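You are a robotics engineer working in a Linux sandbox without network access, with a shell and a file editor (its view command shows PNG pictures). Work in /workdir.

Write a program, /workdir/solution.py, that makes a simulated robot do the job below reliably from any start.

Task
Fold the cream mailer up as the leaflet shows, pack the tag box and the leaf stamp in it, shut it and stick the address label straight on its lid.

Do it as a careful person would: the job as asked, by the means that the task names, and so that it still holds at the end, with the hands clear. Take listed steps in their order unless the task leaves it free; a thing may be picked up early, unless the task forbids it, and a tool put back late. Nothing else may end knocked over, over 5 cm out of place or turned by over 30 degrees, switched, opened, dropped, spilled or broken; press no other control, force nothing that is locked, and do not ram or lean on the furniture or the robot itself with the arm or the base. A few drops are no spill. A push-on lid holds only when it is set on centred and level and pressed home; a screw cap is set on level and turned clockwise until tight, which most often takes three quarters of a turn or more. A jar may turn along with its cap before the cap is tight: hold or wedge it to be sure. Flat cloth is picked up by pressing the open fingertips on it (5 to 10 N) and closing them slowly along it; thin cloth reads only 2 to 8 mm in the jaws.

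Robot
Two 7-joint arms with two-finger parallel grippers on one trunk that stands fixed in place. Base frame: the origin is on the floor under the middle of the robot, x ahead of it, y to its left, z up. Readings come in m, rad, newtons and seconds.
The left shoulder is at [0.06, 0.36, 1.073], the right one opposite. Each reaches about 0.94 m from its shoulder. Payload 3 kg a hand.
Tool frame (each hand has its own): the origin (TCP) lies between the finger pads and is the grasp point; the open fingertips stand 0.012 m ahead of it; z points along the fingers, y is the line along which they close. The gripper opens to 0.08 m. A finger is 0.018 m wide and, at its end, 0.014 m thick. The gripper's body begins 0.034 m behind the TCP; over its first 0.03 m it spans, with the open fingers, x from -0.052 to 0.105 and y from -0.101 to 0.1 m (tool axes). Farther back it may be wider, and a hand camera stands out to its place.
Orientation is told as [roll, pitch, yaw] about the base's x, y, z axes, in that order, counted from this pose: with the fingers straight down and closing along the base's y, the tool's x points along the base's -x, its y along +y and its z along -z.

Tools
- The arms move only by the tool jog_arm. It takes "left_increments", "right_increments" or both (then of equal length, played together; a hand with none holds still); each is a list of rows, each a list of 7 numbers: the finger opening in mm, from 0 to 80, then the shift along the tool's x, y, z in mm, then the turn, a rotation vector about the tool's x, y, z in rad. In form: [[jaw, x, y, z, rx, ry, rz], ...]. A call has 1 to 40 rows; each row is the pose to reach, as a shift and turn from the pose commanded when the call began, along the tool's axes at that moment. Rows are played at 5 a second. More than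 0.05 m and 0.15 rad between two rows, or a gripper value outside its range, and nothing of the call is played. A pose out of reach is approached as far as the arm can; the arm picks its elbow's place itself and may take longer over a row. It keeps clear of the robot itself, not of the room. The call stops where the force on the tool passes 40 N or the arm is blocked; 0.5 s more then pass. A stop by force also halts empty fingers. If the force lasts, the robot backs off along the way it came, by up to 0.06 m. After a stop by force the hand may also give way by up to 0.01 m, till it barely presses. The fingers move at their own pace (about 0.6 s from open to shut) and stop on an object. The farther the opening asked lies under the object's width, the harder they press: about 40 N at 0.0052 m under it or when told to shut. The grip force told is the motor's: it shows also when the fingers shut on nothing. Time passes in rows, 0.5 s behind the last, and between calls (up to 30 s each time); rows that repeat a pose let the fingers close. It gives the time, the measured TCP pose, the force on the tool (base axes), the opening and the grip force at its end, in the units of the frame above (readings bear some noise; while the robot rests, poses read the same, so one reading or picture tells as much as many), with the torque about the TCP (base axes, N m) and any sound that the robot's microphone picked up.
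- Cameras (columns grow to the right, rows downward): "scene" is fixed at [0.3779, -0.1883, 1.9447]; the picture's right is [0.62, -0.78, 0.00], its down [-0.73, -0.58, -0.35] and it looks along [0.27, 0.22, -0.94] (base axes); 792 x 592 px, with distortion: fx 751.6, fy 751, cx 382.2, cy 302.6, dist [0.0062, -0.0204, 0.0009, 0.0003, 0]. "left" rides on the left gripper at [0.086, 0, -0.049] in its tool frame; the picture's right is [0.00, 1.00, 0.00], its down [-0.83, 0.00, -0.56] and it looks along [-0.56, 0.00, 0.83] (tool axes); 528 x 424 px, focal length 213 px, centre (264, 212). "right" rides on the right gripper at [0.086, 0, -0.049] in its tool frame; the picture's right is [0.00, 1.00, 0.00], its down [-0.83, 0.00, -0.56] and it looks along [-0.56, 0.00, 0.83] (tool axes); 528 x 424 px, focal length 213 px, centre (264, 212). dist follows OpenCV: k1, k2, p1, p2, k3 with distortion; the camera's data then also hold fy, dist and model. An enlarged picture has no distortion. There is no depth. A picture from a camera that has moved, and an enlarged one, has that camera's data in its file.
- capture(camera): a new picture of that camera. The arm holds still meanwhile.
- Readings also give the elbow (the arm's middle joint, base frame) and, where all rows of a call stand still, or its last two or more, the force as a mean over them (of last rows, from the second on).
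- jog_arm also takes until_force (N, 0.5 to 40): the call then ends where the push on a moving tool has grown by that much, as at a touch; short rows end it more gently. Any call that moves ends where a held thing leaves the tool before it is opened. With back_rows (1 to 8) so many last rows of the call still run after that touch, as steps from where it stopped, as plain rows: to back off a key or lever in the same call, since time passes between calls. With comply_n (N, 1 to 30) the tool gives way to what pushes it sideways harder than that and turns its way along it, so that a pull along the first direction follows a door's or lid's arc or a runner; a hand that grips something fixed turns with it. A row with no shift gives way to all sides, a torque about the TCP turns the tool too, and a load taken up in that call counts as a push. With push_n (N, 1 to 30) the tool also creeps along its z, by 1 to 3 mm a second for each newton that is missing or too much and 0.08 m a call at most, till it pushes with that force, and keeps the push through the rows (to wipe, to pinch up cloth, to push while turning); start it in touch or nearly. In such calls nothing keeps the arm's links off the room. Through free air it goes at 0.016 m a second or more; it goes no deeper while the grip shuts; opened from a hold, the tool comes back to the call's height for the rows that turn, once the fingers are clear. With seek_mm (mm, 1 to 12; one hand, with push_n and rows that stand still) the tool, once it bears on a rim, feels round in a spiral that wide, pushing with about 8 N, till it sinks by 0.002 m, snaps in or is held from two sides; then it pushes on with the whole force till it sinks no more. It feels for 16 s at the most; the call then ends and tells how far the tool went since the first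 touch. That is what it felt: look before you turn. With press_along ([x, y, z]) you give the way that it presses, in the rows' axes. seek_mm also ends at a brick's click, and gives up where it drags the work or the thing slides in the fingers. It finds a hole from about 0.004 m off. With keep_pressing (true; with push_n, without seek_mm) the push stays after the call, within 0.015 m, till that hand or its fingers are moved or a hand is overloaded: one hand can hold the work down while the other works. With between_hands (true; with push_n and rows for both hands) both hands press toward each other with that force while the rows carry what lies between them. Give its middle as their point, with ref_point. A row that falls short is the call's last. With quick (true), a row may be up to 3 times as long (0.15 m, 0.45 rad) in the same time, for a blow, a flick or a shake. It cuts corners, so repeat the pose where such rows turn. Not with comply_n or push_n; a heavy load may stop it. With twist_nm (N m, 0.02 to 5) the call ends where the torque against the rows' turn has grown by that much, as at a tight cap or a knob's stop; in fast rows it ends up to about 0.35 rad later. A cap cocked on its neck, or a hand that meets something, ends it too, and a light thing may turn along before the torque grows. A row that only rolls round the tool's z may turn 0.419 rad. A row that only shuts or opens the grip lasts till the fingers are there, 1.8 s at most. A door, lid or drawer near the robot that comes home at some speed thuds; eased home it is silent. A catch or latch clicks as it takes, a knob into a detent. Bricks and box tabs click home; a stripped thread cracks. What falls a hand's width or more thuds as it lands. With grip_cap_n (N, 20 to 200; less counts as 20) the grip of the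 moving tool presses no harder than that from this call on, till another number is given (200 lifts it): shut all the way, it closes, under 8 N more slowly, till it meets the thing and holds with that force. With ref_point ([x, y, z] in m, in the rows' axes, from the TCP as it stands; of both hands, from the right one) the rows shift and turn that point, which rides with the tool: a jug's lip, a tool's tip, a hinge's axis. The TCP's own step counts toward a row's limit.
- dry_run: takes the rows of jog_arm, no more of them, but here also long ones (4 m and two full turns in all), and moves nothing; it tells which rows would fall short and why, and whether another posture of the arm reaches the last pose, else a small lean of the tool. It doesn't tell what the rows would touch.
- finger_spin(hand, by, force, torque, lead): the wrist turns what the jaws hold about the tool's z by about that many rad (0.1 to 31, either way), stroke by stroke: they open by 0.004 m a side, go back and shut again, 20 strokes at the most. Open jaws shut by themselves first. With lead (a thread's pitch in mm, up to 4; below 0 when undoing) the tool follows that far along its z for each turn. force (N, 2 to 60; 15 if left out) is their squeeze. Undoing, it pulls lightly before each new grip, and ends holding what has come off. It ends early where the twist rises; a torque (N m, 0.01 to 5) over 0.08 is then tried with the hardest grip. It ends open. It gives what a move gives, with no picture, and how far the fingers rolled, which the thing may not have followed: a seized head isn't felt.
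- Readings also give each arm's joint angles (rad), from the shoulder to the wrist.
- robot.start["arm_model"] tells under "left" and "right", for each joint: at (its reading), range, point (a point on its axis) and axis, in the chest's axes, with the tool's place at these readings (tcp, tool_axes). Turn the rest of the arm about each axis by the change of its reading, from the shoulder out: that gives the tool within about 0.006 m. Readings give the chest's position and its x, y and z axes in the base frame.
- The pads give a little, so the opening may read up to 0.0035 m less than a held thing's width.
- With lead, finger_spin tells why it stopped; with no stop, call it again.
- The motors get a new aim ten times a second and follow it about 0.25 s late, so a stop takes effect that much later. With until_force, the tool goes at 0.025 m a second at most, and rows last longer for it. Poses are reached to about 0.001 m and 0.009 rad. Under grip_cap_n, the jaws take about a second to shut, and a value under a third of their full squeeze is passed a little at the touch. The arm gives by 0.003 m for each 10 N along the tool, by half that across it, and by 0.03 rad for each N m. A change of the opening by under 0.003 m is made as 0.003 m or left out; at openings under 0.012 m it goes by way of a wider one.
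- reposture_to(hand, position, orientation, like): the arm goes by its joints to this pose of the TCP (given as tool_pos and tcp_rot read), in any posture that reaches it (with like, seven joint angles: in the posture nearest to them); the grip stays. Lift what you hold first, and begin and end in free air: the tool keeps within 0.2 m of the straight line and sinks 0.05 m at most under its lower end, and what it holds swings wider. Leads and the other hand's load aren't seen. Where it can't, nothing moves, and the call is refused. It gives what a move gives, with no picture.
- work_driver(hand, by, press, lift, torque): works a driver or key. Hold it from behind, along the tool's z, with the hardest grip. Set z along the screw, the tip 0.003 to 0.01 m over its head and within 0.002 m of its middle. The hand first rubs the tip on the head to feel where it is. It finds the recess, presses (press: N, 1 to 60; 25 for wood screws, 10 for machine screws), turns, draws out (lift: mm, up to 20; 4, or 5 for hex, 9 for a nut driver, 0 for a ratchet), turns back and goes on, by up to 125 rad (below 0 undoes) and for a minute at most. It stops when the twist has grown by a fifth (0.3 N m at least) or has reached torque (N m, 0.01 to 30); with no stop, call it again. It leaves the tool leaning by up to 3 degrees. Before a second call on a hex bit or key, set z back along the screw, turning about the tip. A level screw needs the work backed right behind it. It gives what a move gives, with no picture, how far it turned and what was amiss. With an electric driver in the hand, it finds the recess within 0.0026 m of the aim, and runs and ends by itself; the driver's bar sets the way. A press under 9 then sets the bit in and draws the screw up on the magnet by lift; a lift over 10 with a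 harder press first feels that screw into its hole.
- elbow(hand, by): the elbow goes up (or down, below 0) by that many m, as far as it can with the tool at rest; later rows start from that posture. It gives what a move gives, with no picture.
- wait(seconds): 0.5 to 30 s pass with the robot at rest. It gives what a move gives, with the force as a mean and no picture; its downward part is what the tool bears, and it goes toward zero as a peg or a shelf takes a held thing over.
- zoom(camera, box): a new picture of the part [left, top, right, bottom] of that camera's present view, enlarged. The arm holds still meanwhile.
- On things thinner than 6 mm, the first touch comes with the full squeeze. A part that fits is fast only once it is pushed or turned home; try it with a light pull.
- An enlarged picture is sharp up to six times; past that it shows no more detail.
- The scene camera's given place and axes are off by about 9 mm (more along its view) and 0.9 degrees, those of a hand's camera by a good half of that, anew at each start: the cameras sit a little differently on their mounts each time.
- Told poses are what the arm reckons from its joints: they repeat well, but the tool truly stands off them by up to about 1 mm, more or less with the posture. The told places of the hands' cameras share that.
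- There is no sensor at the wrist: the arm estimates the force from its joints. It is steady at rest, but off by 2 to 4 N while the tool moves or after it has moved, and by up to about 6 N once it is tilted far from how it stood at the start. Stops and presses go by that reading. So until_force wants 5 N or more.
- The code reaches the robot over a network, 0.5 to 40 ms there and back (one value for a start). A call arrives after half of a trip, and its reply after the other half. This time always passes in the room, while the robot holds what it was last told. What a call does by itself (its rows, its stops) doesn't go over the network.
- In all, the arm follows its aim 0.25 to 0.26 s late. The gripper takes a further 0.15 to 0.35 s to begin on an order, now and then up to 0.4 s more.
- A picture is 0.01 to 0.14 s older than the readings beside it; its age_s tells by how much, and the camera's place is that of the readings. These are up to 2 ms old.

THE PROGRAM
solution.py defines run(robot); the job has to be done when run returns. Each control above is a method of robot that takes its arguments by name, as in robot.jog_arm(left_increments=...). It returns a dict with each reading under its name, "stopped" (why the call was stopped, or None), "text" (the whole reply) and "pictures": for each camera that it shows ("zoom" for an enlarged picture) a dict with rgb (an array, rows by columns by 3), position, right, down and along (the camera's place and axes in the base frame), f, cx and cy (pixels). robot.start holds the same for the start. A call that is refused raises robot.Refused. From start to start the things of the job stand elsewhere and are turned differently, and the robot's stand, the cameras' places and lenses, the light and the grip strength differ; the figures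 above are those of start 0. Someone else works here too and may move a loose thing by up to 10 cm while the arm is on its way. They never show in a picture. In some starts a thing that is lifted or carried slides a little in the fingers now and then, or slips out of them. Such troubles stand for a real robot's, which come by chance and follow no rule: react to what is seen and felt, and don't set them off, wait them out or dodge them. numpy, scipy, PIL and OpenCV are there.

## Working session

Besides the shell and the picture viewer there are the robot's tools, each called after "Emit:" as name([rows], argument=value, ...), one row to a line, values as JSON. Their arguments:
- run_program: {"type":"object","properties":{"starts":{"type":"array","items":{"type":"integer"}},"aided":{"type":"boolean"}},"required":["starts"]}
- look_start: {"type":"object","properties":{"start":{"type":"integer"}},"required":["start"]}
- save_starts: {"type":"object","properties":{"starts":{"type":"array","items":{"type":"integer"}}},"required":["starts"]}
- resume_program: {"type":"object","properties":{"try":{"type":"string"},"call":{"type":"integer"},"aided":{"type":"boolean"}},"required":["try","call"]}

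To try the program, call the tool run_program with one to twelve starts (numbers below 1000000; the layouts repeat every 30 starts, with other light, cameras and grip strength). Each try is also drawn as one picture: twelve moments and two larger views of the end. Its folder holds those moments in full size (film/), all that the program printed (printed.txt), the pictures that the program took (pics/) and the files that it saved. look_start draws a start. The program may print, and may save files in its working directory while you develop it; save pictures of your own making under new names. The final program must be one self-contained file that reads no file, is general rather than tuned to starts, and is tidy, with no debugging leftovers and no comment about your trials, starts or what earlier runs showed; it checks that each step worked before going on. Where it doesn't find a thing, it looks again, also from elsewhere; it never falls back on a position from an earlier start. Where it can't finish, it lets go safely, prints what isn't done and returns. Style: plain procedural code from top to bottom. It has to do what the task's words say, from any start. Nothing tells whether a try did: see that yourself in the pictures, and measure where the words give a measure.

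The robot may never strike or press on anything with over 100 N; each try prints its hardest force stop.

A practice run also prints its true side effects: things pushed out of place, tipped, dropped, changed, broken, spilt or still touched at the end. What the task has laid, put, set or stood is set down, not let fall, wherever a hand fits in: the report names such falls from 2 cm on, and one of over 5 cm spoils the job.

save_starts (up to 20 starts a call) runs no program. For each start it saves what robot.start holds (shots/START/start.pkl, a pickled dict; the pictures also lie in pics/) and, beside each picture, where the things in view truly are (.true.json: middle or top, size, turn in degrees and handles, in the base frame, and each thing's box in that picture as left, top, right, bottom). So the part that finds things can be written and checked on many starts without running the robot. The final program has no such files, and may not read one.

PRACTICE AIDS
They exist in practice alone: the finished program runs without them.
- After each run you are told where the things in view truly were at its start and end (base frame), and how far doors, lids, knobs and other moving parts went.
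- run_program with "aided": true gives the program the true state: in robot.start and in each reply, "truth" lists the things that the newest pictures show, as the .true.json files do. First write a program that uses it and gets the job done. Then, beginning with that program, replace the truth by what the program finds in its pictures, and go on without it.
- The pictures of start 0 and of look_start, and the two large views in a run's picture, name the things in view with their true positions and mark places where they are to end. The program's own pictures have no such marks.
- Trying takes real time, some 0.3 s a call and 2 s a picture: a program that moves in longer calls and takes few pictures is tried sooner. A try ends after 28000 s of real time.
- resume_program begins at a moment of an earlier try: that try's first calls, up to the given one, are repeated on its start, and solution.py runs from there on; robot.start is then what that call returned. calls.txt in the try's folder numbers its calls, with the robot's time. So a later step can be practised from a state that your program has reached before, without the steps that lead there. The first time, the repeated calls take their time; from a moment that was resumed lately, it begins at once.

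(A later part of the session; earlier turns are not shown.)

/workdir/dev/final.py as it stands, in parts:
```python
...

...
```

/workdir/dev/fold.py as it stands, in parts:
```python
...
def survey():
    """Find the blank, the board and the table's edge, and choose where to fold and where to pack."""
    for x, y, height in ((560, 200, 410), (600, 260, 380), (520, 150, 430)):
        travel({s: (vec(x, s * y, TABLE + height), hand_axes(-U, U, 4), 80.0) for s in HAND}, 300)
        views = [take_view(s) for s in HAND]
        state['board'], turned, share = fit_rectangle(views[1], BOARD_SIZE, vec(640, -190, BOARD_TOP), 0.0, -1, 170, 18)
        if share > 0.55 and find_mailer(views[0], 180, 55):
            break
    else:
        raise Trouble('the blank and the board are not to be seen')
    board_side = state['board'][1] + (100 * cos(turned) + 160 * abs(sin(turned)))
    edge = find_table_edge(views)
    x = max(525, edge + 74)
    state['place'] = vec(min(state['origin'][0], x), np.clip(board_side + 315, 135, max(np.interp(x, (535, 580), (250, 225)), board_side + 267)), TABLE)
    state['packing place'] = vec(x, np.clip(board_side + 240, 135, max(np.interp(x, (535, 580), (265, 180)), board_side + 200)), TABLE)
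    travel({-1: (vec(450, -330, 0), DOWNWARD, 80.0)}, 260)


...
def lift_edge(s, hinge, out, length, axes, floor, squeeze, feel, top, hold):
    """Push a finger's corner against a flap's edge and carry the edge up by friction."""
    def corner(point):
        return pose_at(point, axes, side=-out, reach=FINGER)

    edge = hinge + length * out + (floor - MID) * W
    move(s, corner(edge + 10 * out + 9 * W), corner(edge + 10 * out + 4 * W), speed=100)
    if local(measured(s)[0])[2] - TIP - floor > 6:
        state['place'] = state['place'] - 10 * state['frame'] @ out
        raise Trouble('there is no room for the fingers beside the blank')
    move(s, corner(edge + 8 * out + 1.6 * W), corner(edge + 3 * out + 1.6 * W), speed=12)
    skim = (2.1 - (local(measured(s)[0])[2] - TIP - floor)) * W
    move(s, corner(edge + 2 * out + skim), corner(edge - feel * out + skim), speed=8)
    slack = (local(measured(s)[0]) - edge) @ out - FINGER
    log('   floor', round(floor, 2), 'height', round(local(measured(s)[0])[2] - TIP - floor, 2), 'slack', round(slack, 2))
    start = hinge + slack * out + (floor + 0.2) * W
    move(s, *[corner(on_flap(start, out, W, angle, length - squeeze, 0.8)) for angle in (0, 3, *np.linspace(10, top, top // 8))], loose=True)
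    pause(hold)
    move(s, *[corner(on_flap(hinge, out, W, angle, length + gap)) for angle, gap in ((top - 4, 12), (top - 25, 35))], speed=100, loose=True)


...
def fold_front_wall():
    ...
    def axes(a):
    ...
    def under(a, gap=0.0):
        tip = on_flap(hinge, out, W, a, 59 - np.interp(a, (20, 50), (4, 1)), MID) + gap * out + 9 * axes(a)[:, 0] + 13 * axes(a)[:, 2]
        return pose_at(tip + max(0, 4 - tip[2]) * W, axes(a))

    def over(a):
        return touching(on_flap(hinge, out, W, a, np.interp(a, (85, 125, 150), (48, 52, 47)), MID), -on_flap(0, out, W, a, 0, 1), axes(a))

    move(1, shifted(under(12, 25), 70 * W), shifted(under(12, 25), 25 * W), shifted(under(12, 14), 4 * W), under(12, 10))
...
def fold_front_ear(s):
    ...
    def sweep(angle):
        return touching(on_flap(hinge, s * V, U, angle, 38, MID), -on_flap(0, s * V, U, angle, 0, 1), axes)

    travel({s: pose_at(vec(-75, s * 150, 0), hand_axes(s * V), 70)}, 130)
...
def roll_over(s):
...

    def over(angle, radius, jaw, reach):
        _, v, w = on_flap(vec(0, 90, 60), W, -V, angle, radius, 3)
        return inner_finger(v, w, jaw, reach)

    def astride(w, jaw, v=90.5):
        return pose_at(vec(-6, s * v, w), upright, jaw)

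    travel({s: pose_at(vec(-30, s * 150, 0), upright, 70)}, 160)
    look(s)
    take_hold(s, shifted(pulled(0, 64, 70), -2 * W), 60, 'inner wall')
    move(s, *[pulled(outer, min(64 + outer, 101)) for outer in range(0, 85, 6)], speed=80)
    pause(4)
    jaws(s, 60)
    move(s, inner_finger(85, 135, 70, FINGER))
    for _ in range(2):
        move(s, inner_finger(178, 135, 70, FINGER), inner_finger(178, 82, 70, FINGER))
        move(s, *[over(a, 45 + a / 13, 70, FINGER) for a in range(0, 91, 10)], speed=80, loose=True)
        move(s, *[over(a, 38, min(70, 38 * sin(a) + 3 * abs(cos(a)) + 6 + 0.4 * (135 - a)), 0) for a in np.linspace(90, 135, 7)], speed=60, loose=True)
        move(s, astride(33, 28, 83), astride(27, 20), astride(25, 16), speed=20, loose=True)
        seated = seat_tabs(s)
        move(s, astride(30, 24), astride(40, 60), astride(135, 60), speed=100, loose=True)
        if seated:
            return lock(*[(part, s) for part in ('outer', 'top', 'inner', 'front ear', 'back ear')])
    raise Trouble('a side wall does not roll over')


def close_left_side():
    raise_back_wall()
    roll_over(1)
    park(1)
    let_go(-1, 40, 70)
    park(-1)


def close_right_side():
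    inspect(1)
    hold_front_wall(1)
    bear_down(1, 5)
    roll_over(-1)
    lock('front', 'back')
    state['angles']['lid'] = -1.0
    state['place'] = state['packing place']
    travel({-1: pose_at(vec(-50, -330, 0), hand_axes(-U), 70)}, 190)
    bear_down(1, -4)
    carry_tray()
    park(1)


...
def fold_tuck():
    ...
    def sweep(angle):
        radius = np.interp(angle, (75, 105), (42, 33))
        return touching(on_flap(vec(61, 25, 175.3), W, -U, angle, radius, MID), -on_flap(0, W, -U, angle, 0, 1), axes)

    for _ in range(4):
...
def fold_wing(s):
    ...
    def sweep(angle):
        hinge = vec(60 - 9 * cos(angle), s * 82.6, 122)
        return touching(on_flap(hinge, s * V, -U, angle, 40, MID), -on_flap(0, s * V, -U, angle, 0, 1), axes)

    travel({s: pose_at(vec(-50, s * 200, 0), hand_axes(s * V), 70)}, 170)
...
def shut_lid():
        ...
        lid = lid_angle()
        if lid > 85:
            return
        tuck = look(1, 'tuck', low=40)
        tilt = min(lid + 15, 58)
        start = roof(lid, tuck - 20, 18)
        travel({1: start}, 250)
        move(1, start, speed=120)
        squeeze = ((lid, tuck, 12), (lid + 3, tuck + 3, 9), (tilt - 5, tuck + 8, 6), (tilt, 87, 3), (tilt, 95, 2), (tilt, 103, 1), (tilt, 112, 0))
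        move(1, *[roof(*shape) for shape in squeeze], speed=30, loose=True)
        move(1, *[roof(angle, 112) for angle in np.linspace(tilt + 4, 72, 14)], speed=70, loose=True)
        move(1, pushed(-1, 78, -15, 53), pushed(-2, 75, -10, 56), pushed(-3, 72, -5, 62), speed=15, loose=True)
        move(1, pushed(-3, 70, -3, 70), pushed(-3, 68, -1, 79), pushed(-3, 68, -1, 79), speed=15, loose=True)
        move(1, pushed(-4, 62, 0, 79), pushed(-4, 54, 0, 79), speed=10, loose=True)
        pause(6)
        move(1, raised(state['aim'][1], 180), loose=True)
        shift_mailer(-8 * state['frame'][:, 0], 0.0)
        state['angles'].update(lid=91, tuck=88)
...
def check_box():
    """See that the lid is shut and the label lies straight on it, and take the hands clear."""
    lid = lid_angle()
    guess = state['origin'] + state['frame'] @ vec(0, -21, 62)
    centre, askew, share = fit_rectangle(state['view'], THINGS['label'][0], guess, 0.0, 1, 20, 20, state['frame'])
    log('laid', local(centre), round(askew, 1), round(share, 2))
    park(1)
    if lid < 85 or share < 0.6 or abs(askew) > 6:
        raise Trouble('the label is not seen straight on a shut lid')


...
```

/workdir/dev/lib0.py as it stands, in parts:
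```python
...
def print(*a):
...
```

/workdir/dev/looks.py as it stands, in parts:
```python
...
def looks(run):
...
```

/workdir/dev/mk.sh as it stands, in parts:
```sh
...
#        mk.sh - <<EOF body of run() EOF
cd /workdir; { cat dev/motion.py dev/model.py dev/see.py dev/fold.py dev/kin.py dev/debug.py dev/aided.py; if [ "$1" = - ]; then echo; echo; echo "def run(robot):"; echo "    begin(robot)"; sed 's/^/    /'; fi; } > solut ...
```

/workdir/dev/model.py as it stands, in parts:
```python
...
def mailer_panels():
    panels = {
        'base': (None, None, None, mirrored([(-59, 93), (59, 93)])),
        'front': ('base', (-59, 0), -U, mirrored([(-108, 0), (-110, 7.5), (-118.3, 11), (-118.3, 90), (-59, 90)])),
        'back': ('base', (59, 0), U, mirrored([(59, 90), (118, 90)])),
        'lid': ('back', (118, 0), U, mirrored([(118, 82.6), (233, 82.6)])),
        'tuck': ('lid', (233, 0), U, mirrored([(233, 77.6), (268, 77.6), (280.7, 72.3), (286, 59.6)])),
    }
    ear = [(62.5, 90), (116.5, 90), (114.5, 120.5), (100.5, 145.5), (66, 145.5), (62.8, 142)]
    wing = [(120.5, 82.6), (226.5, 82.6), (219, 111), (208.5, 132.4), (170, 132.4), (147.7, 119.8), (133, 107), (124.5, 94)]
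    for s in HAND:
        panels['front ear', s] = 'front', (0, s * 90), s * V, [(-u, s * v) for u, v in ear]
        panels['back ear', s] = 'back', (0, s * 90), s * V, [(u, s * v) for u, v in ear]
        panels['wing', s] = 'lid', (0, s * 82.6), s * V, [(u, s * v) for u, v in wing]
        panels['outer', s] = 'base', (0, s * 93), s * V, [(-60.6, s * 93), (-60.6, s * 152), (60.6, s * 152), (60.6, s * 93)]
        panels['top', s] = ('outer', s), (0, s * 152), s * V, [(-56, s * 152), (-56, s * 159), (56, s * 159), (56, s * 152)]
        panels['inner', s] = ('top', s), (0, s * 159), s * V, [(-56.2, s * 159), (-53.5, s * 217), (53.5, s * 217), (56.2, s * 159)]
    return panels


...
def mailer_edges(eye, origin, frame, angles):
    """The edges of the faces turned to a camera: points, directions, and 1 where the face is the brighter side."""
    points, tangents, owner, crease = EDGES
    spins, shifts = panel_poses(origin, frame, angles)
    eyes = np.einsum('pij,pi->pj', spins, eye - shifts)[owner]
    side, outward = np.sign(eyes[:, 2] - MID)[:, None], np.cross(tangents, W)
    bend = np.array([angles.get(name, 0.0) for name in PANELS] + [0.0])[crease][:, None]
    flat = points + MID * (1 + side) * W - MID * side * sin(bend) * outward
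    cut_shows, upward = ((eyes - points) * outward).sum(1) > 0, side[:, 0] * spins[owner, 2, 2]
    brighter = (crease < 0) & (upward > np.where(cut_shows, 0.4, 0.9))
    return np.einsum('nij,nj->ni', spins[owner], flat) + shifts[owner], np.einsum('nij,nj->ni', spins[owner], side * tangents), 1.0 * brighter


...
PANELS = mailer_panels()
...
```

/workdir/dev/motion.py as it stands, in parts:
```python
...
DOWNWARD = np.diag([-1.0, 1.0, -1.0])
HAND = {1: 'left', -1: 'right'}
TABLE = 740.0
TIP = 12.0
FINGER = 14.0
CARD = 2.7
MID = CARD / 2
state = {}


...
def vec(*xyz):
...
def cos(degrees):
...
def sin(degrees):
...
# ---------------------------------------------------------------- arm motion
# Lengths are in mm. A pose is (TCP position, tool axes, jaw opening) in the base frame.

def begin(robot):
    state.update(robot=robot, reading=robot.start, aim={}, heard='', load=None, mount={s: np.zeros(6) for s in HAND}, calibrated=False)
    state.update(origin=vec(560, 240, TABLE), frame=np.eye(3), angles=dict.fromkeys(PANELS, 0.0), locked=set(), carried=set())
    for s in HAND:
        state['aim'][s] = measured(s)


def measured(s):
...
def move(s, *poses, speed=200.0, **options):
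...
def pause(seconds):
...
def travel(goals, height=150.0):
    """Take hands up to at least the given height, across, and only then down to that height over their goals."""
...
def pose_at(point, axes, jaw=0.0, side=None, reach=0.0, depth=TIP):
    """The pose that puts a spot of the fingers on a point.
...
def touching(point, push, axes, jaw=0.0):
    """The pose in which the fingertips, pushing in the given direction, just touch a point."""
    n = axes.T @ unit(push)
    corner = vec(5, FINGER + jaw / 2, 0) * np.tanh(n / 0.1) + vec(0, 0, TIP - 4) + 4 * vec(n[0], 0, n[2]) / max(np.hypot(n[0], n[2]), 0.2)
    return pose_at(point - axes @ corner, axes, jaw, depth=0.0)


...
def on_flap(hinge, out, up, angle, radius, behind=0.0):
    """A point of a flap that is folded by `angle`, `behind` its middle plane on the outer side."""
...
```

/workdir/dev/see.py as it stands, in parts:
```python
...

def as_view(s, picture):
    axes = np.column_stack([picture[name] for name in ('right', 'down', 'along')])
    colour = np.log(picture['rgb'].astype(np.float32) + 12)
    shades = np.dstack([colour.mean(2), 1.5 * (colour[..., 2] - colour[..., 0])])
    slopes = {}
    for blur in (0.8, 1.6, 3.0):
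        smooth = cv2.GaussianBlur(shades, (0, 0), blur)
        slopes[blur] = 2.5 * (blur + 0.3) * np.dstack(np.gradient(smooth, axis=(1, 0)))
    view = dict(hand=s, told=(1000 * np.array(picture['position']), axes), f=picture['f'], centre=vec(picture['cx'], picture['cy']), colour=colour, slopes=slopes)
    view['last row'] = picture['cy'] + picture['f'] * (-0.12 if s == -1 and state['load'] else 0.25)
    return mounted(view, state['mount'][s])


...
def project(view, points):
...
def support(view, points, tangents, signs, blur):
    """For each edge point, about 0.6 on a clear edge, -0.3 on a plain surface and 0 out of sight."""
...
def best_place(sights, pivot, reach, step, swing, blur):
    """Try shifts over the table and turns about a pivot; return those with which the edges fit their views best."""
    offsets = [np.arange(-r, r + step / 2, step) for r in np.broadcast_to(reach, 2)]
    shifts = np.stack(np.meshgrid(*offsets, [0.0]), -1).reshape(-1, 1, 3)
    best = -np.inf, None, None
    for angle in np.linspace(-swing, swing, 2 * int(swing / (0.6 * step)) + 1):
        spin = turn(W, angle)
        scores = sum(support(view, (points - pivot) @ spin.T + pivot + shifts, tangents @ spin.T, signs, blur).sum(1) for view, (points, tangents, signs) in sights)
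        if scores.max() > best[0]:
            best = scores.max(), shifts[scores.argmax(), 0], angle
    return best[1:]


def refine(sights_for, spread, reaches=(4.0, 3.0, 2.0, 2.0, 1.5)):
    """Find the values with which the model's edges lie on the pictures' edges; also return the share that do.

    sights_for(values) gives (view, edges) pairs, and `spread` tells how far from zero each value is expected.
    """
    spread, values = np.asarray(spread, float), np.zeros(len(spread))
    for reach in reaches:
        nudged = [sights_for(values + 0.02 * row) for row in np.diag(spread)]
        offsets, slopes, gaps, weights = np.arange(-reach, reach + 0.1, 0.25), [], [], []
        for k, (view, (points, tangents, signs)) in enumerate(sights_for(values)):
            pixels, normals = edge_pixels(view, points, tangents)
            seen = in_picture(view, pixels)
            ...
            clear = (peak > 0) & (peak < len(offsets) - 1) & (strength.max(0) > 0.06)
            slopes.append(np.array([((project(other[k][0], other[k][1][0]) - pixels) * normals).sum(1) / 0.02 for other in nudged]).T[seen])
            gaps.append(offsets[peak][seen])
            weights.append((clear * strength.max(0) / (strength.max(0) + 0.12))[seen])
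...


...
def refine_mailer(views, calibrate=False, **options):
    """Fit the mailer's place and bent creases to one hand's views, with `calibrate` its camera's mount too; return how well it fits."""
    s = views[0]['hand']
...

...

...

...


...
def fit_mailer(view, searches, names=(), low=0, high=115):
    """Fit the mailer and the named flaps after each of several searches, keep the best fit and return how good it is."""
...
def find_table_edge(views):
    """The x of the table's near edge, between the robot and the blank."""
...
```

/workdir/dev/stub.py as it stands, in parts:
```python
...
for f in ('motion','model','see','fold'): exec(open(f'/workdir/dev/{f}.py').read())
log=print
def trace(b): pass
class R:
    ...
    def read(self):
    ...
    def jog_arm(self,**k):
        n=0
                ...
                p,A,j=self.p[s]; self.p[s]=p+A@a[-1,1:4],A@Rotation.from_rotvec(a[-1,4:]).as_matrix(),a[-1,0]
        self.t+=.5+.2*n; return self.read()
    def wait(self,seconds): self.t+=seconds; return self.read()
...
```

```bash
cd /workdir; sed -i 's/^        self.t+=.5+.2\*n; return self.read()/        self.t+=.5+.2*n; ROWS.append({h:np.round(v,3).tolist() if isinstance(v,list) else v for h,v in k.items()}); return self.read()/; s/^log=print/log=print; ROWS=[]/' dev/stub.py; echo "import hashlib; print(len(ROWS), hashlib.md5(repr(ROWS).replace('-0.0,','0.0,').replace('-0.0]','0.0]').encode()).hexdigest())" >> dev/stub.py
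cat > v/vcheck.py <<'E'
import sys; sys.path.insert(0,'/workdir/dev')
from looks import looks
for f in ('motion','model','see'): exec(open(f'/workdir/dev/{f}.py').read())
L=looks('063_start121')
state.update(load=None,locked=set(),calibrated=True)
for k in (18,30,44,50):
    l=L[k]; state.update({a:(dict(b) if isinstance(b,dict) else b) for a,b in l['belief'].items()})
    sh=fit_mailer(as_view(l['s'],l['picture']),[(15,1.5,6,1.6)],l['names'] if l['kind']=='look' else ())
    print(round(sh,4),np.round(state['origin'],3))
E
python3 dev/stub.py | tail -2; python3 v/vcheck.py
python3 - <<'E'
def sub(p,*pairs):
    t=open(p).read()
    for a,b in pairs:
        assert t.count(a)==1,(p,a); t=t.replace(a,b)
    open(p,'w').write(t)
sub('dev/motion.py',
("""    state.update(robot=robot, reading=robot.start, aim={}, heard='', load=None, mount={s: np.zeros(6) for s in HAND}, calibrated=False)
    state.update(origin=vec(560, 240, TABLE), frame=np.eye(3), angles=dict.fromkeys(PANELS, 0.0), locked=set(), carried=set())
    for s in HAND:
        state['aim'][s] = measured(s)
""","""    state.update(robot=robot, reading=robot.start, heard='', load=None, carried=set(), locked=set())
    state.update(aim={s: measured(s) for s in HAND}, mount={s: np.zeros(6) for s in HAND}, calibrated=False)
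    state.update(origin=SEARCH_MIDDLE, frame=np.eye(3), angles=dict.fromkeys(PANELS, 0.0))
"""),
("""    corner = vec(5, FINGER + jaw / 2, 0) * np.tanh(n / 0.1) + vec(0, 0, TIP - 4) + 4 * vec(n[0], 0, n[2]) / max(np.hypot(n[0], n[2]), 0.2)
""","""    rounding = 4 * vec(n[0], 0, n[2]) / max(np.hypot(n[0], n[2]), 0.2)
    corner = vec(5, FINGER + jaw / 2, 0) * np.tanh(n / 0.1) + vec(0, 0, TIP - 4) + rounding
"""),
("""HAND = {1: 'left', -1: 'right'}
TABLE = 740.0
TIP = 12.0
FINGER = 14.0
CARD = 2.7
MID = CARD / 2
state = {}
""","""HAND = {1: 'left', -1: 'right'}  # `s` is 1 for the left hand or side, -1 for the right
TABLE = 740.0  # lengths are in mm, angles in degrees
TIP = 12.0  # from the TCP to the fingertips
FINGER = 14.0  # a fingertip's thickness
CARD = 2.7
MID = CARD / 2
SEARCH_MIDDLE = np.array([560.0, 240.0, TABLE])

# What is known so far, chiefly: each hand's commanded pose ('aim') and camera correction ('mount'); the mailer's
# 'origin', 'frame' and crease 'angles'; the 'place' it should have; and where to put back what is carried ('load').
state = {}
"""),
("# Lengths are in mm. A pose is (TCP position","# A pose is (TCP position"),
)
sub('dev/model.py',
("""    for s in HAND:
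        panels['front ear', s]""","""    inner = [(-56.2, 159), (-53.5, 217), (53.5, 217), (56.2, 159)]
    for s in HAND:
        panels['front ear', s]"""),
("[(-56.2, s * 159), (-53.5, s * 217), (53.5, s * 217), (56.2, s * 159)]\n","[(u, s * v) for u, v in inner]\n"),
("""    return np.einsum('nij,nj->ni', spins[owner], flat) + shifts[owner], np.einsum('nij,nj->ni', spins[owner], side * tangents), 1.0 * brighter
""","""    places = np.einsum('nij,nj->ni', spins[owner], flat) + shifts[owner]
    return places, np.einsum('nij,nj->ni', spins[owner], side * tangents), 1.0 * brighter
"""),
)
sub('dev/see.py',
("""def as_view(s, picture):
""","""def as_view(s, picture):
    \"\"\"A picture's camera, its colours, and the slopes of its brightness and hue at three degrees of blur.\"\"\"
"""),
("""    view = dict(hand=s, told=(1000 * np.array(picture['position']), axes), f=picture['f'], centre=vec(picture['cx'], picture['cy']), colour=colour, slopes=slopes)
""","""    view = dict(hand=s, colour=colour, slopes=slopes, told=(1000 * np.array(picture['position']), axes))
    view.update(f=picture['f'], centre=vec(picture['cx'], picture['cy']))
"""),
("""        scores = sum(support(view, (points - pivot) @ spin.T + pivot + shifts, tangents @ spin.T, signs, blur).sum(1) for view, (points, tangents, signs) in sights)
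""","""        scores = sum(support(view, (points - pivot) @ spin.T + pivot + shifts, tangents @ spin.T, signs, blur).sum(1)
                     for view, (points, tangents, signs) in sights)
"""),
("""            slopes.append(np.array([((project(other[k][0], other[k][1][0]) - pixels) * normals).sum(1) / 0.02 for other in nudged]).T[seen])
""","""            steps = np.array([project(other[k][0], other[k][1][0]) - pixels for other in nudged])
            slopes.append((steps * normals).sum(2).T[seen] / 0.02)
"""),
("""with `calibrate` its camera's mount too; return how well it fits.""","""and if asked its camera's mount; return the share that fits."""),
)
sub('dev/fold.py',
("""    edge = find_table_edge(views)
    x = max(525, edge + 74)
    state['place'] = vec(min(state['origin'][0], x), np.clip(board_side + 315, 135, max(np.interp(x, (535, 580), (250, 225)), board_side + 267)), TABLE)
    state['packing place'] = vec(x, np.clip(board_side + 240, 135, max(np.interp(x, (535, 580), (265, 180)), board_side + 200)), TABLE)
""","""    x = max(525, find_table_edge(views) + 74)
    farthest = max(np.interp(x, (535, 580), (250, 225)), board_side + 267)
    state['place'] = vec(min(state['origin'][0], x), np.clip(board_side + 315, 135, farthest), TABLE)
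    farthest = max(np.interp(x, (535, 580), (265, 180)), board_side + 200)
    state['packing place'] = vec(x, np.clip(board_side + 240, 135, farthest), TABLE)
"""),
("""    move(s, *[corner(on_flap(start, out, W, angle, length - squeeze, 0.8)) for angle in (0, 3, *np.linspace(10, top, top // 8))], loose=True)
    pause(hold)
    move(s, *[corner(on_flap(hinge, out, W, angle, length + gap)) for angle, gap in ((top - 4, 12), (top - 25, 35))], speed=100, loose=True)
""","""    arc = [on_flap(start, out, W, angle, length - squeeze, 0.8) for angle in (0, 3, *np.linspace(10, top, top // 8))]
    away = [on_flap(hinge, out, W, angle, length + gap) for angle, gap in ((top - 4, 12), (top - 25, 35))]
    move(s, *map(corner, arc), loose=True)
    pause(hold)
    move(s, *map(corner, away), speed=100, loose=True)
"""),
("""        tip = on_flap(hinge, out, W, a, 59 - np.interp(a, (20, 50), (4, 1)), MID) + gap * out + 9 * axes(a)[:, 0] + 13 * axes(a)[:, 2]
""","""        tip = on_flap(hinge, out, W, a, np.interp(a, (20, 50), (55, 58)), MID) + gap * out + axes(a) @ vec(9, 0, 13)
"""),
("""        return touching(on_flap(hinge, out, W, a, np.interp(a, (85, 125, 150), (48, 52, 47)), MID), -on_flap(0, out, W, a, 0, 1), axes(a))
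""","""        return pushing(hinge, out, W, a, np.interp(a, (85, 125, 150), (48, 52, 47)), axes(a))
"""),
("""        return touching(on_flap(hinge, s * V, U, angle, 38, MID), -on_flap(0, s * V, U, angle, 0, 1), axes)
""","""        return pushing(hinge, s * V, U, angle, 38, axes)
"""),
("""        radius = np.interp(angle, (75, 105), (42, 33))
        return touching(on_flap(vec(61, 25, 175.3), W, -U, angle, radius, MID), -on_flap(0, W, -U, angle, 0, 1), axes)
""","""        return pushing(vec(61, 25, 175.3), W, -U, angle, np.interp(angle, (75, 105), (42, 33)), axes)
"""),
("""        hinge = vec(60 - 9 * cos(angle), s * 82.6, 122)
        return touching(on_flap(hinge, s * V, -U, angle, 40, MID), -on_flap(0, s * V, -U, angle, 0, 1), axes)
""","""        return pushing(vec(60 - 9 * cos(angle), s * 82.6, 122), s * V, -U, angle, 40, axes)
"""),
("""        move(s, *[over(a, 38, min(70, 38 * sin(a) + 3 * abs(cos(a)) + 6 + 0.4 * (135 - a)), 0) for a in np.linspace(90, 135, 7)], speed=60, loose=True)
""","""        move(s, *[over(a, 38, jaw, 0) for a, jaw in closing], speed=60, loose=True)
"""),
("""    travel({s: pose_at(vec(-30, s * 150, 0), upright, 70)}, 160)
""","""    closing = [(a, min(70, 38 * sin(a) + 3 * abs(cos(a)) + 6 + 0.4 * (135 - a))) for a in np.linspace(90, 135, 7)]
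    travel({s: pose_at(vec(-30, s * 150, 0), upright, 70)}, 160)
"""),
("""        squeeze = ((lid, tuck, 12), (lid + 3, tuck + 3, 9), (tilt - 5, tuck + 8, 6), (tilt, 87, 3), (tilt, 95, 2), (tilt, 103, 1), (tilt, 112, 0))
""","""        squeeze = [(lid, tuck, 12), (lid + 3, tuck + 3, 9), (tilt - 5, tuck + 8, 6)]
        squeeze += [(tilt, 87, 3), (tilt, 95, 2), (tilt, 103, 1), (tilt, 112, 0)]
"""),
("""    if lid < 85 or share < 0.6 or abs(askew) > 6:
""","""    if lid < 85 or share < 0.6 or abs(askew) > 6 or np.linalg.norm((centre - guess)[:2]) > 15:
"""),
("""def close_left_side():
""","""def close_left_side():
    \"\"\"Raise the back wall, and hold it up until the left side is locked round the ears.\"\"\"
"""),
("""def close_right_side():
""","""def close_right_side():
    \"\"\"Lock the right side, then slide the finished tray to where it is packed.\"\"\"
"""),
)
t=open('dev/motion.py').read()
t+='''

def pushing(hinge, out, up, angle, radius, axes):
    """The pose in which the fingertips push a flap, from its outer side, to the given angle."""
    return touching(on_flap(hinge, out, up, angle, radius, MID), -on_flap(0, out, up, angle, 0, 1), axes)
'''
open('dev/motion.py','w').write(t)
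E
python3 dev/stub.py | tail -2; python3 v/vcheck.py; python3 dev/final.py;  python3 -m py_compile solution.py; awk 'length>126' solution.py | wc -l; grep -n -i -E "log\(|trace|truth|debug|start [0-9]|open\(" solution.py
```

```text
ok
361 d4450d512c50f934a8ac87ae1a9019cd
0.9692 [535.214 230.136 740.   ]
0.9545 [526.569 233.581 740.   ]
0.8277 [525.901 152.139 740.   ]
0.9231 [523.026 153.038 740.   ]
ok
361 d4450d512c50f934a8ac87ae1a9019cd
0.9692 [535.214 230.136 740.   ]
0.9545 [526.569 233.581 740.   ]
0.8277 [525.901 152.139 740.   ]
0.9231 [523.026 153.038 740.   ]
6
368:    colour = np.log(picture['rgb'].astype(np.float32) + 12)
```

Emit:
run_program(starts=[302,314,315,319,320,321,322,328,300,329,317,326])

```text
start 302: the program ran to its end; ended at 976 s after 500 calls; force stops 3, the hardest at 40 N; side effects: none; picture: runs/066_start302/film.png
truly, at the start (base frame, m): cream mailer middle [0.508, 0.133, 0.741], turned -90.0 degrees; tag box middle [0.445, -0.241, 0.757], turned 5.0 degrees; cream mailer inside top [0.512, 0.133, 0.743], turned -90.0 degrees; leaf stamp middle [0.454, -0.341, 0.758], turned -81.0 degrees; address label middle [0.58, -0.279, 0.824], turned -85.0 degrees; label feeder middle [0.63, -0.275, 0.786], turned -85.0 degrees; cream mailer back wall middle [0.597, 0.132, 0.741], turned to -0.0 degrees (shut 90.0, open 0.0); cream mailer lid middle [0.684, 0.132, 0.741], turned to -0.0 degrees (shut 90.0, open 0.0); cream mailer right back ear middle [0.595, 0.016, 0.741], turned to 0.0 degrees (shut 90.0, open 0.0); cream mailer left back ear middle [0.596, 0.249, 0.741], turned to 0.0 degrees (shut 90.0, open 0.0); cream mailer right lid wing middle [0.685, 0.029, 0.741], turned to 0.0 degrees (shut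 90.0, open 0.0); cream mailer left lid wing middle [0.685, 0.236, 0.741], turned to 0.0 degrees (shut 90.0, open 0.0); brown project board middle [0.544, -0.283, 0.744], turned -85.0 degrees; cream mailer tuck flap middle [0.767, 0.132, 0.741], turned to -0.0 degrees (shut 90.0, open 0.0); cream mailer right outer wall middle [0.508, 0.01, 0.741], turned to -0.0 degrees (shut 90.0, open 0.0); cream mailer left outer wall middle [0.509, 0.256, 0.741], turned to -0.0 degrees (shut 90.0, open 0.0)
truly, at the end (base frame, m): address label middle [0.528, 0.11, 0.8], turned -85.0 degrees; felt pad middle [0.527, 0.513, 0.764], turned -90.0 degrees; cream mailer right wall top middle [0.53, 0.04, 0.801], turned to 86.6 degrees (shut 90.0, open 0.0); cream mailer left wall top middle [0.519, 0.22, 0.801], turned to 87.0 degrees (shut 90.0, open 0.0); label feeder middle [0.63, -0.275, 0.786], turned -85.0 degrees; brown project board middle [0.544, -0.283, 0.744], turned -85.0 degrees; cream mailer right outer wall middle [0.53, 0.037, 0.771], turned to 89.5 degrees (shut 90.0, open 0.0); cream mailer left outer wall middle [0.519, 0.223, 0.771], turned to 89.5 degrees (shut 90.0, open 0.0); cream mailer right inner wall middle [0.529, 0.044, 0.772], turned to 92.7 degrees (shut 90.0, open 0.0); cream mailer left inner wall middle [0.519, 0.216, 0.772], turned to 92.3 degrees (shut 90.0, open 0.0); cream mailer left lid wing middle [0.52, 0.21, 0.776], turned to 93.9 degrees (shut 90.0, open 0.0); red leaf blotter middle [0.625, 0.513, 0.763], turned -90.0 degrees; cream mailer lid middle [0.525, 0.13, 0.798], turned to 91.5 degrees (shut 90.0, open 0.0); wing nut middle [0.53, 0.642, 0.758], turned 0.0 degrees; cream mailer front wall middle [0.465, 0.126, 0.771], turned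 to 89.4 degrees (shut 90.0, open 0.0); cream mailer back wall middle [0.583, 0.133, 0.771], turned to 90.8 degrees (shut 90.0, open 0.0)
truly, parts that move: cream mailer back wall turns from 90 (shut) to 0 (open) degrees: -0 at the start, -0 to 91.3 on the way, 90.8 at the end; cream mailer lid turns from 90 (shut) to 0 (open) degrees: -0 at the start, -2.9 to 91.5 on the way, 91.5 at the end; cream mailer right back ear turns from 90 (shut) to 0 (open) degrees: 0 at the start, 0 to 152.9 on the way, 89.5 at the end; cream mailer left back ear turns from 90 (shut) to 0 (open) degrees: 0 at the start, 0 to 154.4 on the way, 89.5 at the end; cream mailer right lid wing turns from 90 (shut) to 0 (open) degrees: 0 at the start, -0.2 to 157.5 on the way, 90.8 at the end; cream mailer left lid wing turns from 90 (shut) to 0 (open) degrees: 0 at the start, 0 to 159.8 on the way, 93.9 at the end; cream mailer tuck flap turns from 90 (shut) to 0 (open) degrees: -0 at the start, -1.2 to 118.3 on the way, 88 at the end; cream mailer right outer wall turns from 90 (shut) to 0 (open) degrees: -0 at the start, -0.1 to 90.5 on the way, 89.5 at the end

start 314: the program ran to its end; ended at 887 s after 469 calls; force stops 1, the hardest at 40 N; side effects: none; picture: runs/066_start314/film.png
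truly, at the start (base frame, m): cream mailer middle [0.563, 0.238, 0.741], turned -90.0 degrees; tag box middle [0.503, -0.128, 0.757], turned 2.0 degrees; cream mailer inside top [0.567, 0.238, 0.743], turned -90.0 degrees; leaf stamp middle [0.506, -0.228, 0.758], turned -84.0 degrees; address label middle [0.636, -0.173, 0.824], turned -88.0 degrees; cream mailer front wall middle [0.474, 0.239, 0.741], turned to 0.0 degrees (shut 90.0, open 0.0); cream mailer left front ear middle [0.476, 0.355, 0.741], turned to -0.0 degrees (shut 90.0, open 0.0); cream mailer left outer wall middle [0.564, 0.361, 0.741], turned to -0.0 degrees (shut 90.0, open 0.0); cream mailer left wall top middle [0.564, 0.394, 0.741], turned to 0.0 degrees (shut 90.0, open 0.0); cream mailer back wall middle [0.651, 0.237, 0.741], turned to -0.0 degrees (shut 90.0, open 0.0); cream mailer left back ear middle [0.651, 0.353, 0.741], turned to 0.0 degrees (shut 90.0, open 0.0); cream mailer left inner wall middle [0.564, 0.426, 0.741], turned to 0.0 degrees (shut 90.0, open 0.0); cream mailer right front ear middle [0.475, 0.123, 0.741], turned to -0.0 degrees (shut 90.0, open 0.0); cream mailer right outer wall middle [0.562, 0.115, 0.741], turned to -0.0 degrees (shut 90.0, open 0.0); cream mailer right wall top middle [0.561, 0.082, 0.741], turned to 0.0 degrees (shut 90.0, open 0.0); cream mailer right back ear middle [0.649, 0.121, 0.741], turned to 0.0 degrees (shut 90.0, open 0.0)
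truly, at the end (base frame, m): address label middle [0.526, 0.153, 0.8], turned -91.0 degrees; cream mailer right wall top middle [0.522, 0.081, 0.801], turned to 85.6 degrees (shut 90.0, open 0.0); cream mailer left wall top middle [0.527, 0.262, 0.801], turned to 87.3 degrees (shut 90.0, open 0.0); cream mailer right outer wall middle [0.522, 0.078, 0.771], turned to 89.5 degrees (shut 90.0, open 0.0); cream mailer left outer wall middle [0.527, 0.265, 0.771], turned to 89.5 degrees (shut 90.0, open 0.0); brown project board middle [0.6, -0.175, 0.744], turned -88.0 degrees; cream mailer right inner wall middle [0.522, 0.085, 0.772], turned to 93.7 degrees (shut 90.0, open 0.0); cream mailer right lid wing middle [0.523, 0.09, 0.776], turned to 91.1 degrees (shut 90.0, open 0.0); cream mailer left inner wall middle [0.527, 0.258, 0.772], turned to 92.0 degrees (shut 90.0, open 0.0); cream mailer left lid wing middle [0.527, 0.253, 0.776], turned to 92.4 degrees (shut 90.0, open 0.0); felt pad middle [0.576, 0.613, 0.764], turned -89.0 degrees; label feeder middle [0.686, -0.172, 0.786], turned -88.0 degrees; cream mailer lid middle [0.525, 0.172, 0.798], turned to 91.5 degrees (shut 90.0, open 0.0); red leaf blotter middle [0.675, 0.613, 0.764], turned -90.0 degrees; cream mailer front wall middle [0.465, 0.173, 0.771], turned to 89.4 degrees (shut 90.0, open 0.0); cream mailer tuck flap middle [0.469, 0.173, 0.77], turned to 88.0 degrees (shut 90.0, open 0.0)
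truly, parts that move: cream mailer front wall turns from 90 (shut) to 0 (open) degrees: 0 at the start, 0 to 147.1 on the way, 89.4 at the end; cream mailer left front ear turns from 90 (shut) to 0 (open) degrees: -0 at the start, -28.5 to 153.4 on the way, 89.5 at the end; cream mailer left outer wall turns from 90 (shut) to 0 (open) degrees: -0 at the start, -0.1 to 90.5 on the way, 89.5 at the end; cream mailer left wall top turns from 90 (shut) to 0 (open) degrees: 0 at the start, -2.5 to 90.6 on the way, 87.3 at the end; cream mailer back wall turns from 90 (shut) to 0 (open) degrees: -0 at the start, -0 to 91.3 on the way, 90.8 at the end; cream mailer left back ear turns from 90 (shut) to 0 (open) degrees: 0 at the start, 0 to 154 on the way, 89.5 at the end; cream mailer left inner wall turns from 90 (shut) to 0 (open) degrees: 0 at the start, 0 to 128.9 on the way, 92 at the end; cream mailer right front ear turns from 90 (shut) to 0 (open) degrees: -0 at the start, -28.5 to 157.3 on the way, 89.5 at the end

start 315: the program ran to its end; ended at 969 s after 502 calls; force stops 2, the hardest at 40 N; side effects: none; picture: runs/066_start315/film.png
truly, at the start (base frame, m): cream mailer middle [0.546, 0.131, 0.741], turned -100.0 degrees; tag box middle [0.5, -0.218, 0.757], turned -4.0 degrees; cream mailer inside top [0.55, 0.131, 0.743], turned -100.0 degrees; leaf stamp middle [0.494, -0.318, 0.758], turned -90.0 degrees; address label middle [0.628, -0.276, 0.824], turned -94.0 degrees; brown project board middle [0.592, -0.274, 0.744], turned -94.0 degrees; label feeder middle [0.678, -0.279, 0.786], turned -94.0 degrees; cream mailer right inner wall middle [0.514, -0.054, 0.741], turned to 0.0 degrees (shut 90.0, open 0.0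); cream mailer front wall middle [0.459, 0.147, 0.741], turned to 0.0 degrees (shut 90.0, open 0.0); cream mailer right wall top middle [0.52, -0.022, 0.741], turned to 0.0 degrees (shut 90.0, open 0.0); cream mailer left front ear middle [0.48, 0.261, 0.741], turned to -0.0 degrees (shut 90.0, open 0.0); cream mailer left outer wall middle [0.567, 0.253, 0.741], turned to -0.0 degrees (shut 90.0, open 0.0); cream mailer left wall top middle [0.573, 0.285, 0.741], turned to 0.0 degrees (shut 90.0, open 0.0); cream mailer back wall middle [0.634, 0.116, 0.741], turned to -0.0 degrees (shut 90.0, open 0.0); cream mailer left back ear middle [0.652, 0.231, 0.741], turned to 0.0 degrees (shut 90.0, open 0.0); cream mailer right front ear middle [0.441, 0.032, 0.741], turned to -0.0 degrees (shut 90.0, open 0.0)
truly, at the end (base frame, m): address label middle [0.524, 0.113, 0.8], turned -88.0 degrees; cream mailer right wall top middle [0.523, 0.044, 0.801], turned to 86.4 degrees (shut 90.0, open 0.0); cream mailer left wall top middle [0.52, 0.224, 0.801], turned to 87.1 degrees (shut 90.0, open 0.0); felt pad middle [0.576, 0.513, 0.764], turned -89.0 degrees; cream mailer right outer wall middle [0.523, 0.04, 0.771], turned to 89.5 degrees (shut 90.0, open 0.0); cream mailer left outer wall middle [0.52, 0.227, 0.771], turned to 89.5 degrees (shut 90.0, open 0.0); cream mailer right inner wall middle [0.523, 0.048, 0.772], turned to 92.8 degrees (shut 90.0, open 0.0); cream mailer right lid wing middle [0.523, 0.052, 0.776], turned to 91.2 degrees (shut 90.0, open 0.0); cream mailer left inner wall middle [0.52, 0.22, 0.772], turned to 92.2 degrees (shut 90.0, open 0.0); cream mailer left lid wing middle [0.521, 0.215, 0.776], turned to 92.1 degrees (shut 90.0, open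 0.0); brown project board middle [0.592, -0.274, 0.744], turned -94.0 degrees; red leaf blotter middle [0.675, 0.513, 0.764], turned -90.0 degrees; label feeder middle [0.678, -0.279, 0.786], turned -94.0 degrees; cream mailer lid middle [0.522, 0.134, 0.798], turned to 91.5 degrees (shut 90.0, open 0.0); cream mailer front wall middle [0.462, 0.133, 0.771], turned to 89.4 degrees (shut 90.0, open 0.0); cream mailer tuck flap middle [0.465, 0.133, 0.77], turned to 88.0 degrees (shut 90.0, open 0.0)
truly, parts that move: cream mailer right inner wall turns from 90 (shut) to 0 (open) degrees: 0 at the start, 0 to 129.8 on the way, 92.8 at the end; cream mailer front wall turns from 90 (shut) to 0 (open) degrees: 0 at the start, 0 to 145.2 on the way, 89.4 at the end; cream mailer right wall top turns from 90 (shut) to 0 (open) degrees: 0 at the start, -2.7 to 89.8 on the way, 86.4 at the end; cream mailer left front ear turns from 90 (shut) to 0 (open) degrees: -0 at the start, -24.8 to 151.3 on the way, 89.5 at the end; cream mailer left outer wall turns from 90 (shut) to 0 (open) degrees: -0 at the start, -0.3 to 90.5 on the way, 89.5 at the end; cream mailer left wall top turns from 90 (shut) to 0 (open) degrees: 0 at the start, -2.6 to 90.4 on the way, 87.1 at the end; cream mailer back wall turns from 90 (shut) to 0 (open) degrees: -0 at the start, -0 to 91.3 on the way, 90.8 at the end; cream mailer left back ear turns from 90 (shut) to 0 (open) degrees: 0 at the start, 0 to 153.9 on the way, 89.5 at the end

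start 319: the program ran to its end; ended at 900 s after 465 calls; force stops 2, the hardest at 40 N; side effects: none; picture: runs/066_start319/film.png
truly, at the start (base frame, m): cream mailer middle [0.565, 0.262, 0.741], turned -87.0 degrees; tag box middle [0.571, -0.084, 0.757], turned -4.0 degrees; cream mailer inside top [0.569, 0.262, 0.743], turned -87.0 degrees; leaf stamp middle [0.565, -0.184, 0.758], turned -90.0 degrees; address label middle [0.699, -0.142, 0.824], turned -94.0 degrees; cream mailer left outer wall middle [0.559, 0.385, 0.741], turned to -0.0 degrees (shut 90.0, open 0.0); cream mailer left wall top middle [0.558, 0.417, 0.741], turned to 0.0 degrees (shut 90.0, open 0.0); brown project board middle [0.663, -0.14, 0.744], turned -94.0 degrees; cream mailer left front ear middle [0.473, 0.374, 0.741], turned to -0.0 degrees (shut 90.0, open 0.0); cream mailer left back ear middle [0.647, 0.382, 0.741], turned to 0.0 degrees (shut 90.0, open 0.0); cream mailer left inner wall middle [0.556, 0.45, 0.741], turned to 0.0 degrees (shut 90.0, open 0.0); label feeder middle [0.749, -0.145, 0.786], turned -94.0 degrees; cream mailer front wall middle [0.477, 0.258, 0.741], turned to 0.0 degrees (shut 90.0, open 0.0); cream mailer back wall middle [0.654, 0.266, 0.741], turned to -0.0 degrees (shut 90.0, open 0.0); cream mailer left lid wing middle [0.737, 0.374, 0.741], turned to 0.0 degrees (shut 90.0, open 0.0); cream mailer right inner wall middle [0.574, 0.074, 0.741], turned to 0.0 degrees (shut 90.0, open 0.0)
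truly, at the end (base frame, m): address label middle [0.515, 0.195, 0.8], turned -92.0 degrees; cream mailer right wall top middle [0.512, 0.122, 0.801], turned to 86.2 degrees (shut 90.0, open 0.0); cream mailer left wall top middle [0.519, 0.303, 0.801], turned to 87.1 degrees (shut 90.0, open 0.0); cream mailer right outer wall middle [0.512, 0.119, 0.771], turned to 89.5 degrees (shut 90.0, open 0.0); cream mailer left outer wall middle [0.519, 0.306, 0.771], turned to 89.5 degrees (shut 90.0, open 0.0); cream mailer right inner wall middle [0.512, 0.126, 0.772], turned to 93.1 degrees (shut 90.0, open 0.0); cream mailer left lid wing middle [0.52, 0.295, 0.776], turned to 89.0 degrees (shut 90.0, open 0.0); cream mailer left inner wall middle [0.519, 0.299, 0.772], turned to 92.2 degrees (shut 90.0, open 0.0); felt pad middle [0.627, 0.663, 0.764], turned -90.0 degrees; brown project board middle [0.663, -0.14, 0.744], turned -94.0 degrees; cream mailer lid middle [0.517, 0.212, 0.798], turned to 91.5 degrees (shut 90.0, open 0.0); cream mailer front wall middle [0.457, 0.215, 0.771], turned to 89.4 degrees (shut 90.0, open 0.0); cream mailer back wall middle [0.574, 0.21, 0.771], turned to 90.8 degrees (shut 90.0, open 0.0); label feeder middle [0.749, -0.145, 0.786], turned -94.0 degrees; red leaf blotter middle [0.725, 0.663, 0.764], turned -90.0 degrees; wing nut middle [0.63, 0.792, 0.758], turned 0.0 degrees
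truly, parts that move: cream mailer left outer wall turns from 90 (shut) to 0 (open) degrees: -0 at the start, -0 to 90.5 on the way, 89.5 at the end; cream mailer left wall top turns from 90 (shut) to 0 (open) degrees: 0 at the start, -1.6 to 90.5 on the way, 87.1 at the end; cream mailer left front ear turns from 90 (shut) to 0 (open) degrees: -0 at the start, -23.2 to 152.1 on the way, 89.5 at the end; cream mailer left back ear turns from 90 (shut) to 0 (open) degrees: 0 at the start, 0 to 152.9 on the way, 89.5 at the end; cream mailer left inner wall turns from 90 (shut) to 0 (open) degrees: 0 at the start, 0 to 134.6 on the way, 92.2 at the end; cream mailer front wall turns from 90 (shut) to 0 (open) degrees: 0 at the start, -0.1 to 144.6 on the way, 89.4 at the end; cream mailer back wall turns from 90 (shut) to 0 (open) degrees: -0 at the start, -0 to 91.3 on the way, 90.8 at the end; cream mailer left lid wing turns from 90 (shut) to 0 (open) degrees: 0 at the start, 0 to 152.3 on the way, 89 at the end

start 320: the program ran to its end; ended at 911 s after 474 calls; force stops 0; side effects: none; picture: runs/066_start320/film.png
truly, at the start (base frame, m): cream mailer middle [0.526, 0.169, 0.741], turned -95.0 degrees; tag box middle [0.502, -0.172, 0.757], turned 0.0 degrees; cream mailer inside top [0.53, 0.169, 0.743], turned -95.0 degrees; leaf stamp middle [0.502, -0.272, 0.758], turned -86.0 degrees; address label middle [0.633, -0.222, 0.824], turned -90.0 degrees; label feeder middle [0.683, -0.222, 0.786], turned -90.0 degrees; cream mailer front wall middle [0.438, 0.177, 0.741], turned to 0.0 degrees (shut 90.0, open 0.0); brown project board middle [0.597, -0.222, 0.744], turned -90.0 degrees; cream mailer left outer wall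 middle [0.538, 0.291, 0.741], turned to -0.0 degrees (shut 90.0, open 0.0); cream mailer left front ear middle [0.45, 0.293, 0.741], turned to -0.0 degrees (shut 90.0, open 0.0); cream mailer left wall top middle [0.541, 0.324, 0.741], turned to 0.0 degrees (shut 90.0, open 0.0); cream mailer back wall middle [0.614, 0.16, 0.741], turned to -0.0 degrees (shut 90.0, open 0.0); cream mailer left back ear middle [0.624, 0.276, 0.741], turned to 0.0 degrees (shut 90.0, open 0.0); cream mailer left inner wall middle [0.544, 0.356, 0.741], turned to 0.0 degrees (shut 90.0, open 0.0); cream mailer right front ear middle [0.428, 0.062, 0.741], turned to -0.0 degrees (shut 90.0, open 0.0); cream mailer right outer wall middle [0.514, 0.046, 0.741], turned to -0.0 degrees (shut 90.0, open 0.0)
truly, at the end (base frame, m): address label middle [0.526, 0.116, 0.8], turned -89.0 degrees; cream mailer right wall top middle [0.524, 0.047, 0.801], turned to 86.3 degrees (shut 90.0, open 0.0); cream mailer left wall top middle [0.524, 0.227, 0.801], turned to 87.8 degrees (shut 90.0, open 0.0); cream mailer right outer wall middle [0.524, 0.043, 0.771], turned to 89.5 degrees (shut 90.0, open 0.0); brown project board middle [0.597, -0.222, 0.744], turned -90.0 degrees; cream mailer left outer wall middle [0.524, 0.231, 0.771], turned to 89.5 degrees (shut 90.0, open 0.0); cream mailer right inner wall middle [0.524, 0.051, 0.772], turned to 93.0 degrees (shut 90.0, open 0.0); cream mailer right lid wing middle [0.525, 0.055, 0.776], turned to 90.6 degrees (shut 90.0, open 0.0); cream mailer left inner wall middle [0.524, 0.223, 0.772], turned to 91.5 degrees (shut 90.0, open 0.0); cream mailer left lid wing middle [0.524, 0.218, 0.776], turned to 91.9 degrees (shut 90.0, open 0.0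); felt pad middle [0.577, 0.563, 0.764], turned -90.0 degrees; label feeder middle [0.683, -0.222, 0.786], turned -90.0 degrees; cream mailer lid middle [0.525, 0.137, 0.798], turned to 91.5 degrees (shut 90.0, open 0.0); red leaf blotter middle [0.675, 0.563, 0.764], turned -90.0 degrees; cream mailer front wall middle [0.465, 0.137, 0.771], turned to 89.4 degrees (shut 90.0, open 0.0); cream mailer tuck flap middle [0.468, 0.137, 0.77], turned to 88.0 degrees (shut 90.0, open 0.0)
truly, parts that move: cream mailer front wall turns from 90 (shut) to 0 (open) degrees: 0 at the start, 0 to 146.6 on the way, 89.4 at the end; cream mailer left outer wall turns from 90 (shut) to 0 (open) degrees: -0 at the start, -0.1 to 90.5 on the way, 89.5 at the end; cream mailer left front ear turns from 90 (shut) to 0 (open) degrees: -0 at the start, -27.9 to 150.6 on the way, 89.5 at the end; cream mailer left wall top turns from 90 (shut) to 0 (open) degrees: 0 at the start, -2.1 to 91.2 on the way, 87.8 at the end; cream mailer back wall turns from 90 (shut) to 0 (open) degrees: -0 at the start, -0 to 91.3 on the way, 90.8 at the end; cream mailer left back ear turns from 90 (shut) to 0 (open) degrees: 0 at the start, 0 to 155.3 on the way, 89.5 at the end; cream mailer left inner wall turns from 90 (shut) to 0 (open) degrees: 0 at the start, 0 to 128.3 on the way, 91.5 at the end; cream mailer right front ear turns from 90 (shut) to 0 (open) degrees: -0 at the start, -27.9 to 152.7 on the way, 89.5 at the end

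start 321: the program ran to its end; ended at 735 s after 398 calls; force stops 3, the hardest at 40 N; side effects: none; picture: runs/066_start321/film.png
truly, at the start (base frame, m): cream mailer middle [0.585, 0.201, 0.741], turned -90.0 degrees; tag box middle [0.548, -0.168, 0.757], turned -2.0 degrees; cream mailer inside top [0.589, 0.201, 0.743], turned -90.0 degrees; leaf stamp middle [0.545, -0.268, 0.758], turned -88.0 degrees; address label middle [0.678, -0.222, 0.824], turned -92.0 degrees; label feeder middle [0.728, -0.224, 0.786], turned -92.0 degrees; brown project board middle [0.642, -0.221, 0.744], turned -92.0 degrees; cream mailer front wall middle [0.497, 0.201, 0.741], turned to 0.0 degrees (shut 90.0, open 0.0); cream mailer left front ear middle [0.498, 0.317, 0.741], turned to -0.0 degrees (shut 90.0, open 0.0); cream mailer left outer wall middle [0.585, 0.324, 0.741], turned to -0.0 degrees (shut 90.0, open 0.0); cream mailer right front ear middle [0.498, 0.085, 0.741], turned to -0.0 degrees (shut 90.0, open 0.0); cream mailer left wall top middle [0.585, 0.357, 0.741], turned to 0.0 degrees (shut 90.0, open 0.0); cream mailer left inner wall middle [0.585, 0.389, 0.741], turned to 0.0 degrees (shut 90.0, open 0.0); cream mailer right outer wall middle [0.586, 0.078, 0.741], turned to -0.0 degrees (shut 90.0, open 0.0); cream mailer back wall middle [0.674, 0.201, 0.741], turned to -0.0 degrees (shut 90.0, open 0.0); cream mailer left back ear middle [0.672, 0.317, 0.741], turned to 0.0 degrees (shut 90.0, open 0.0)
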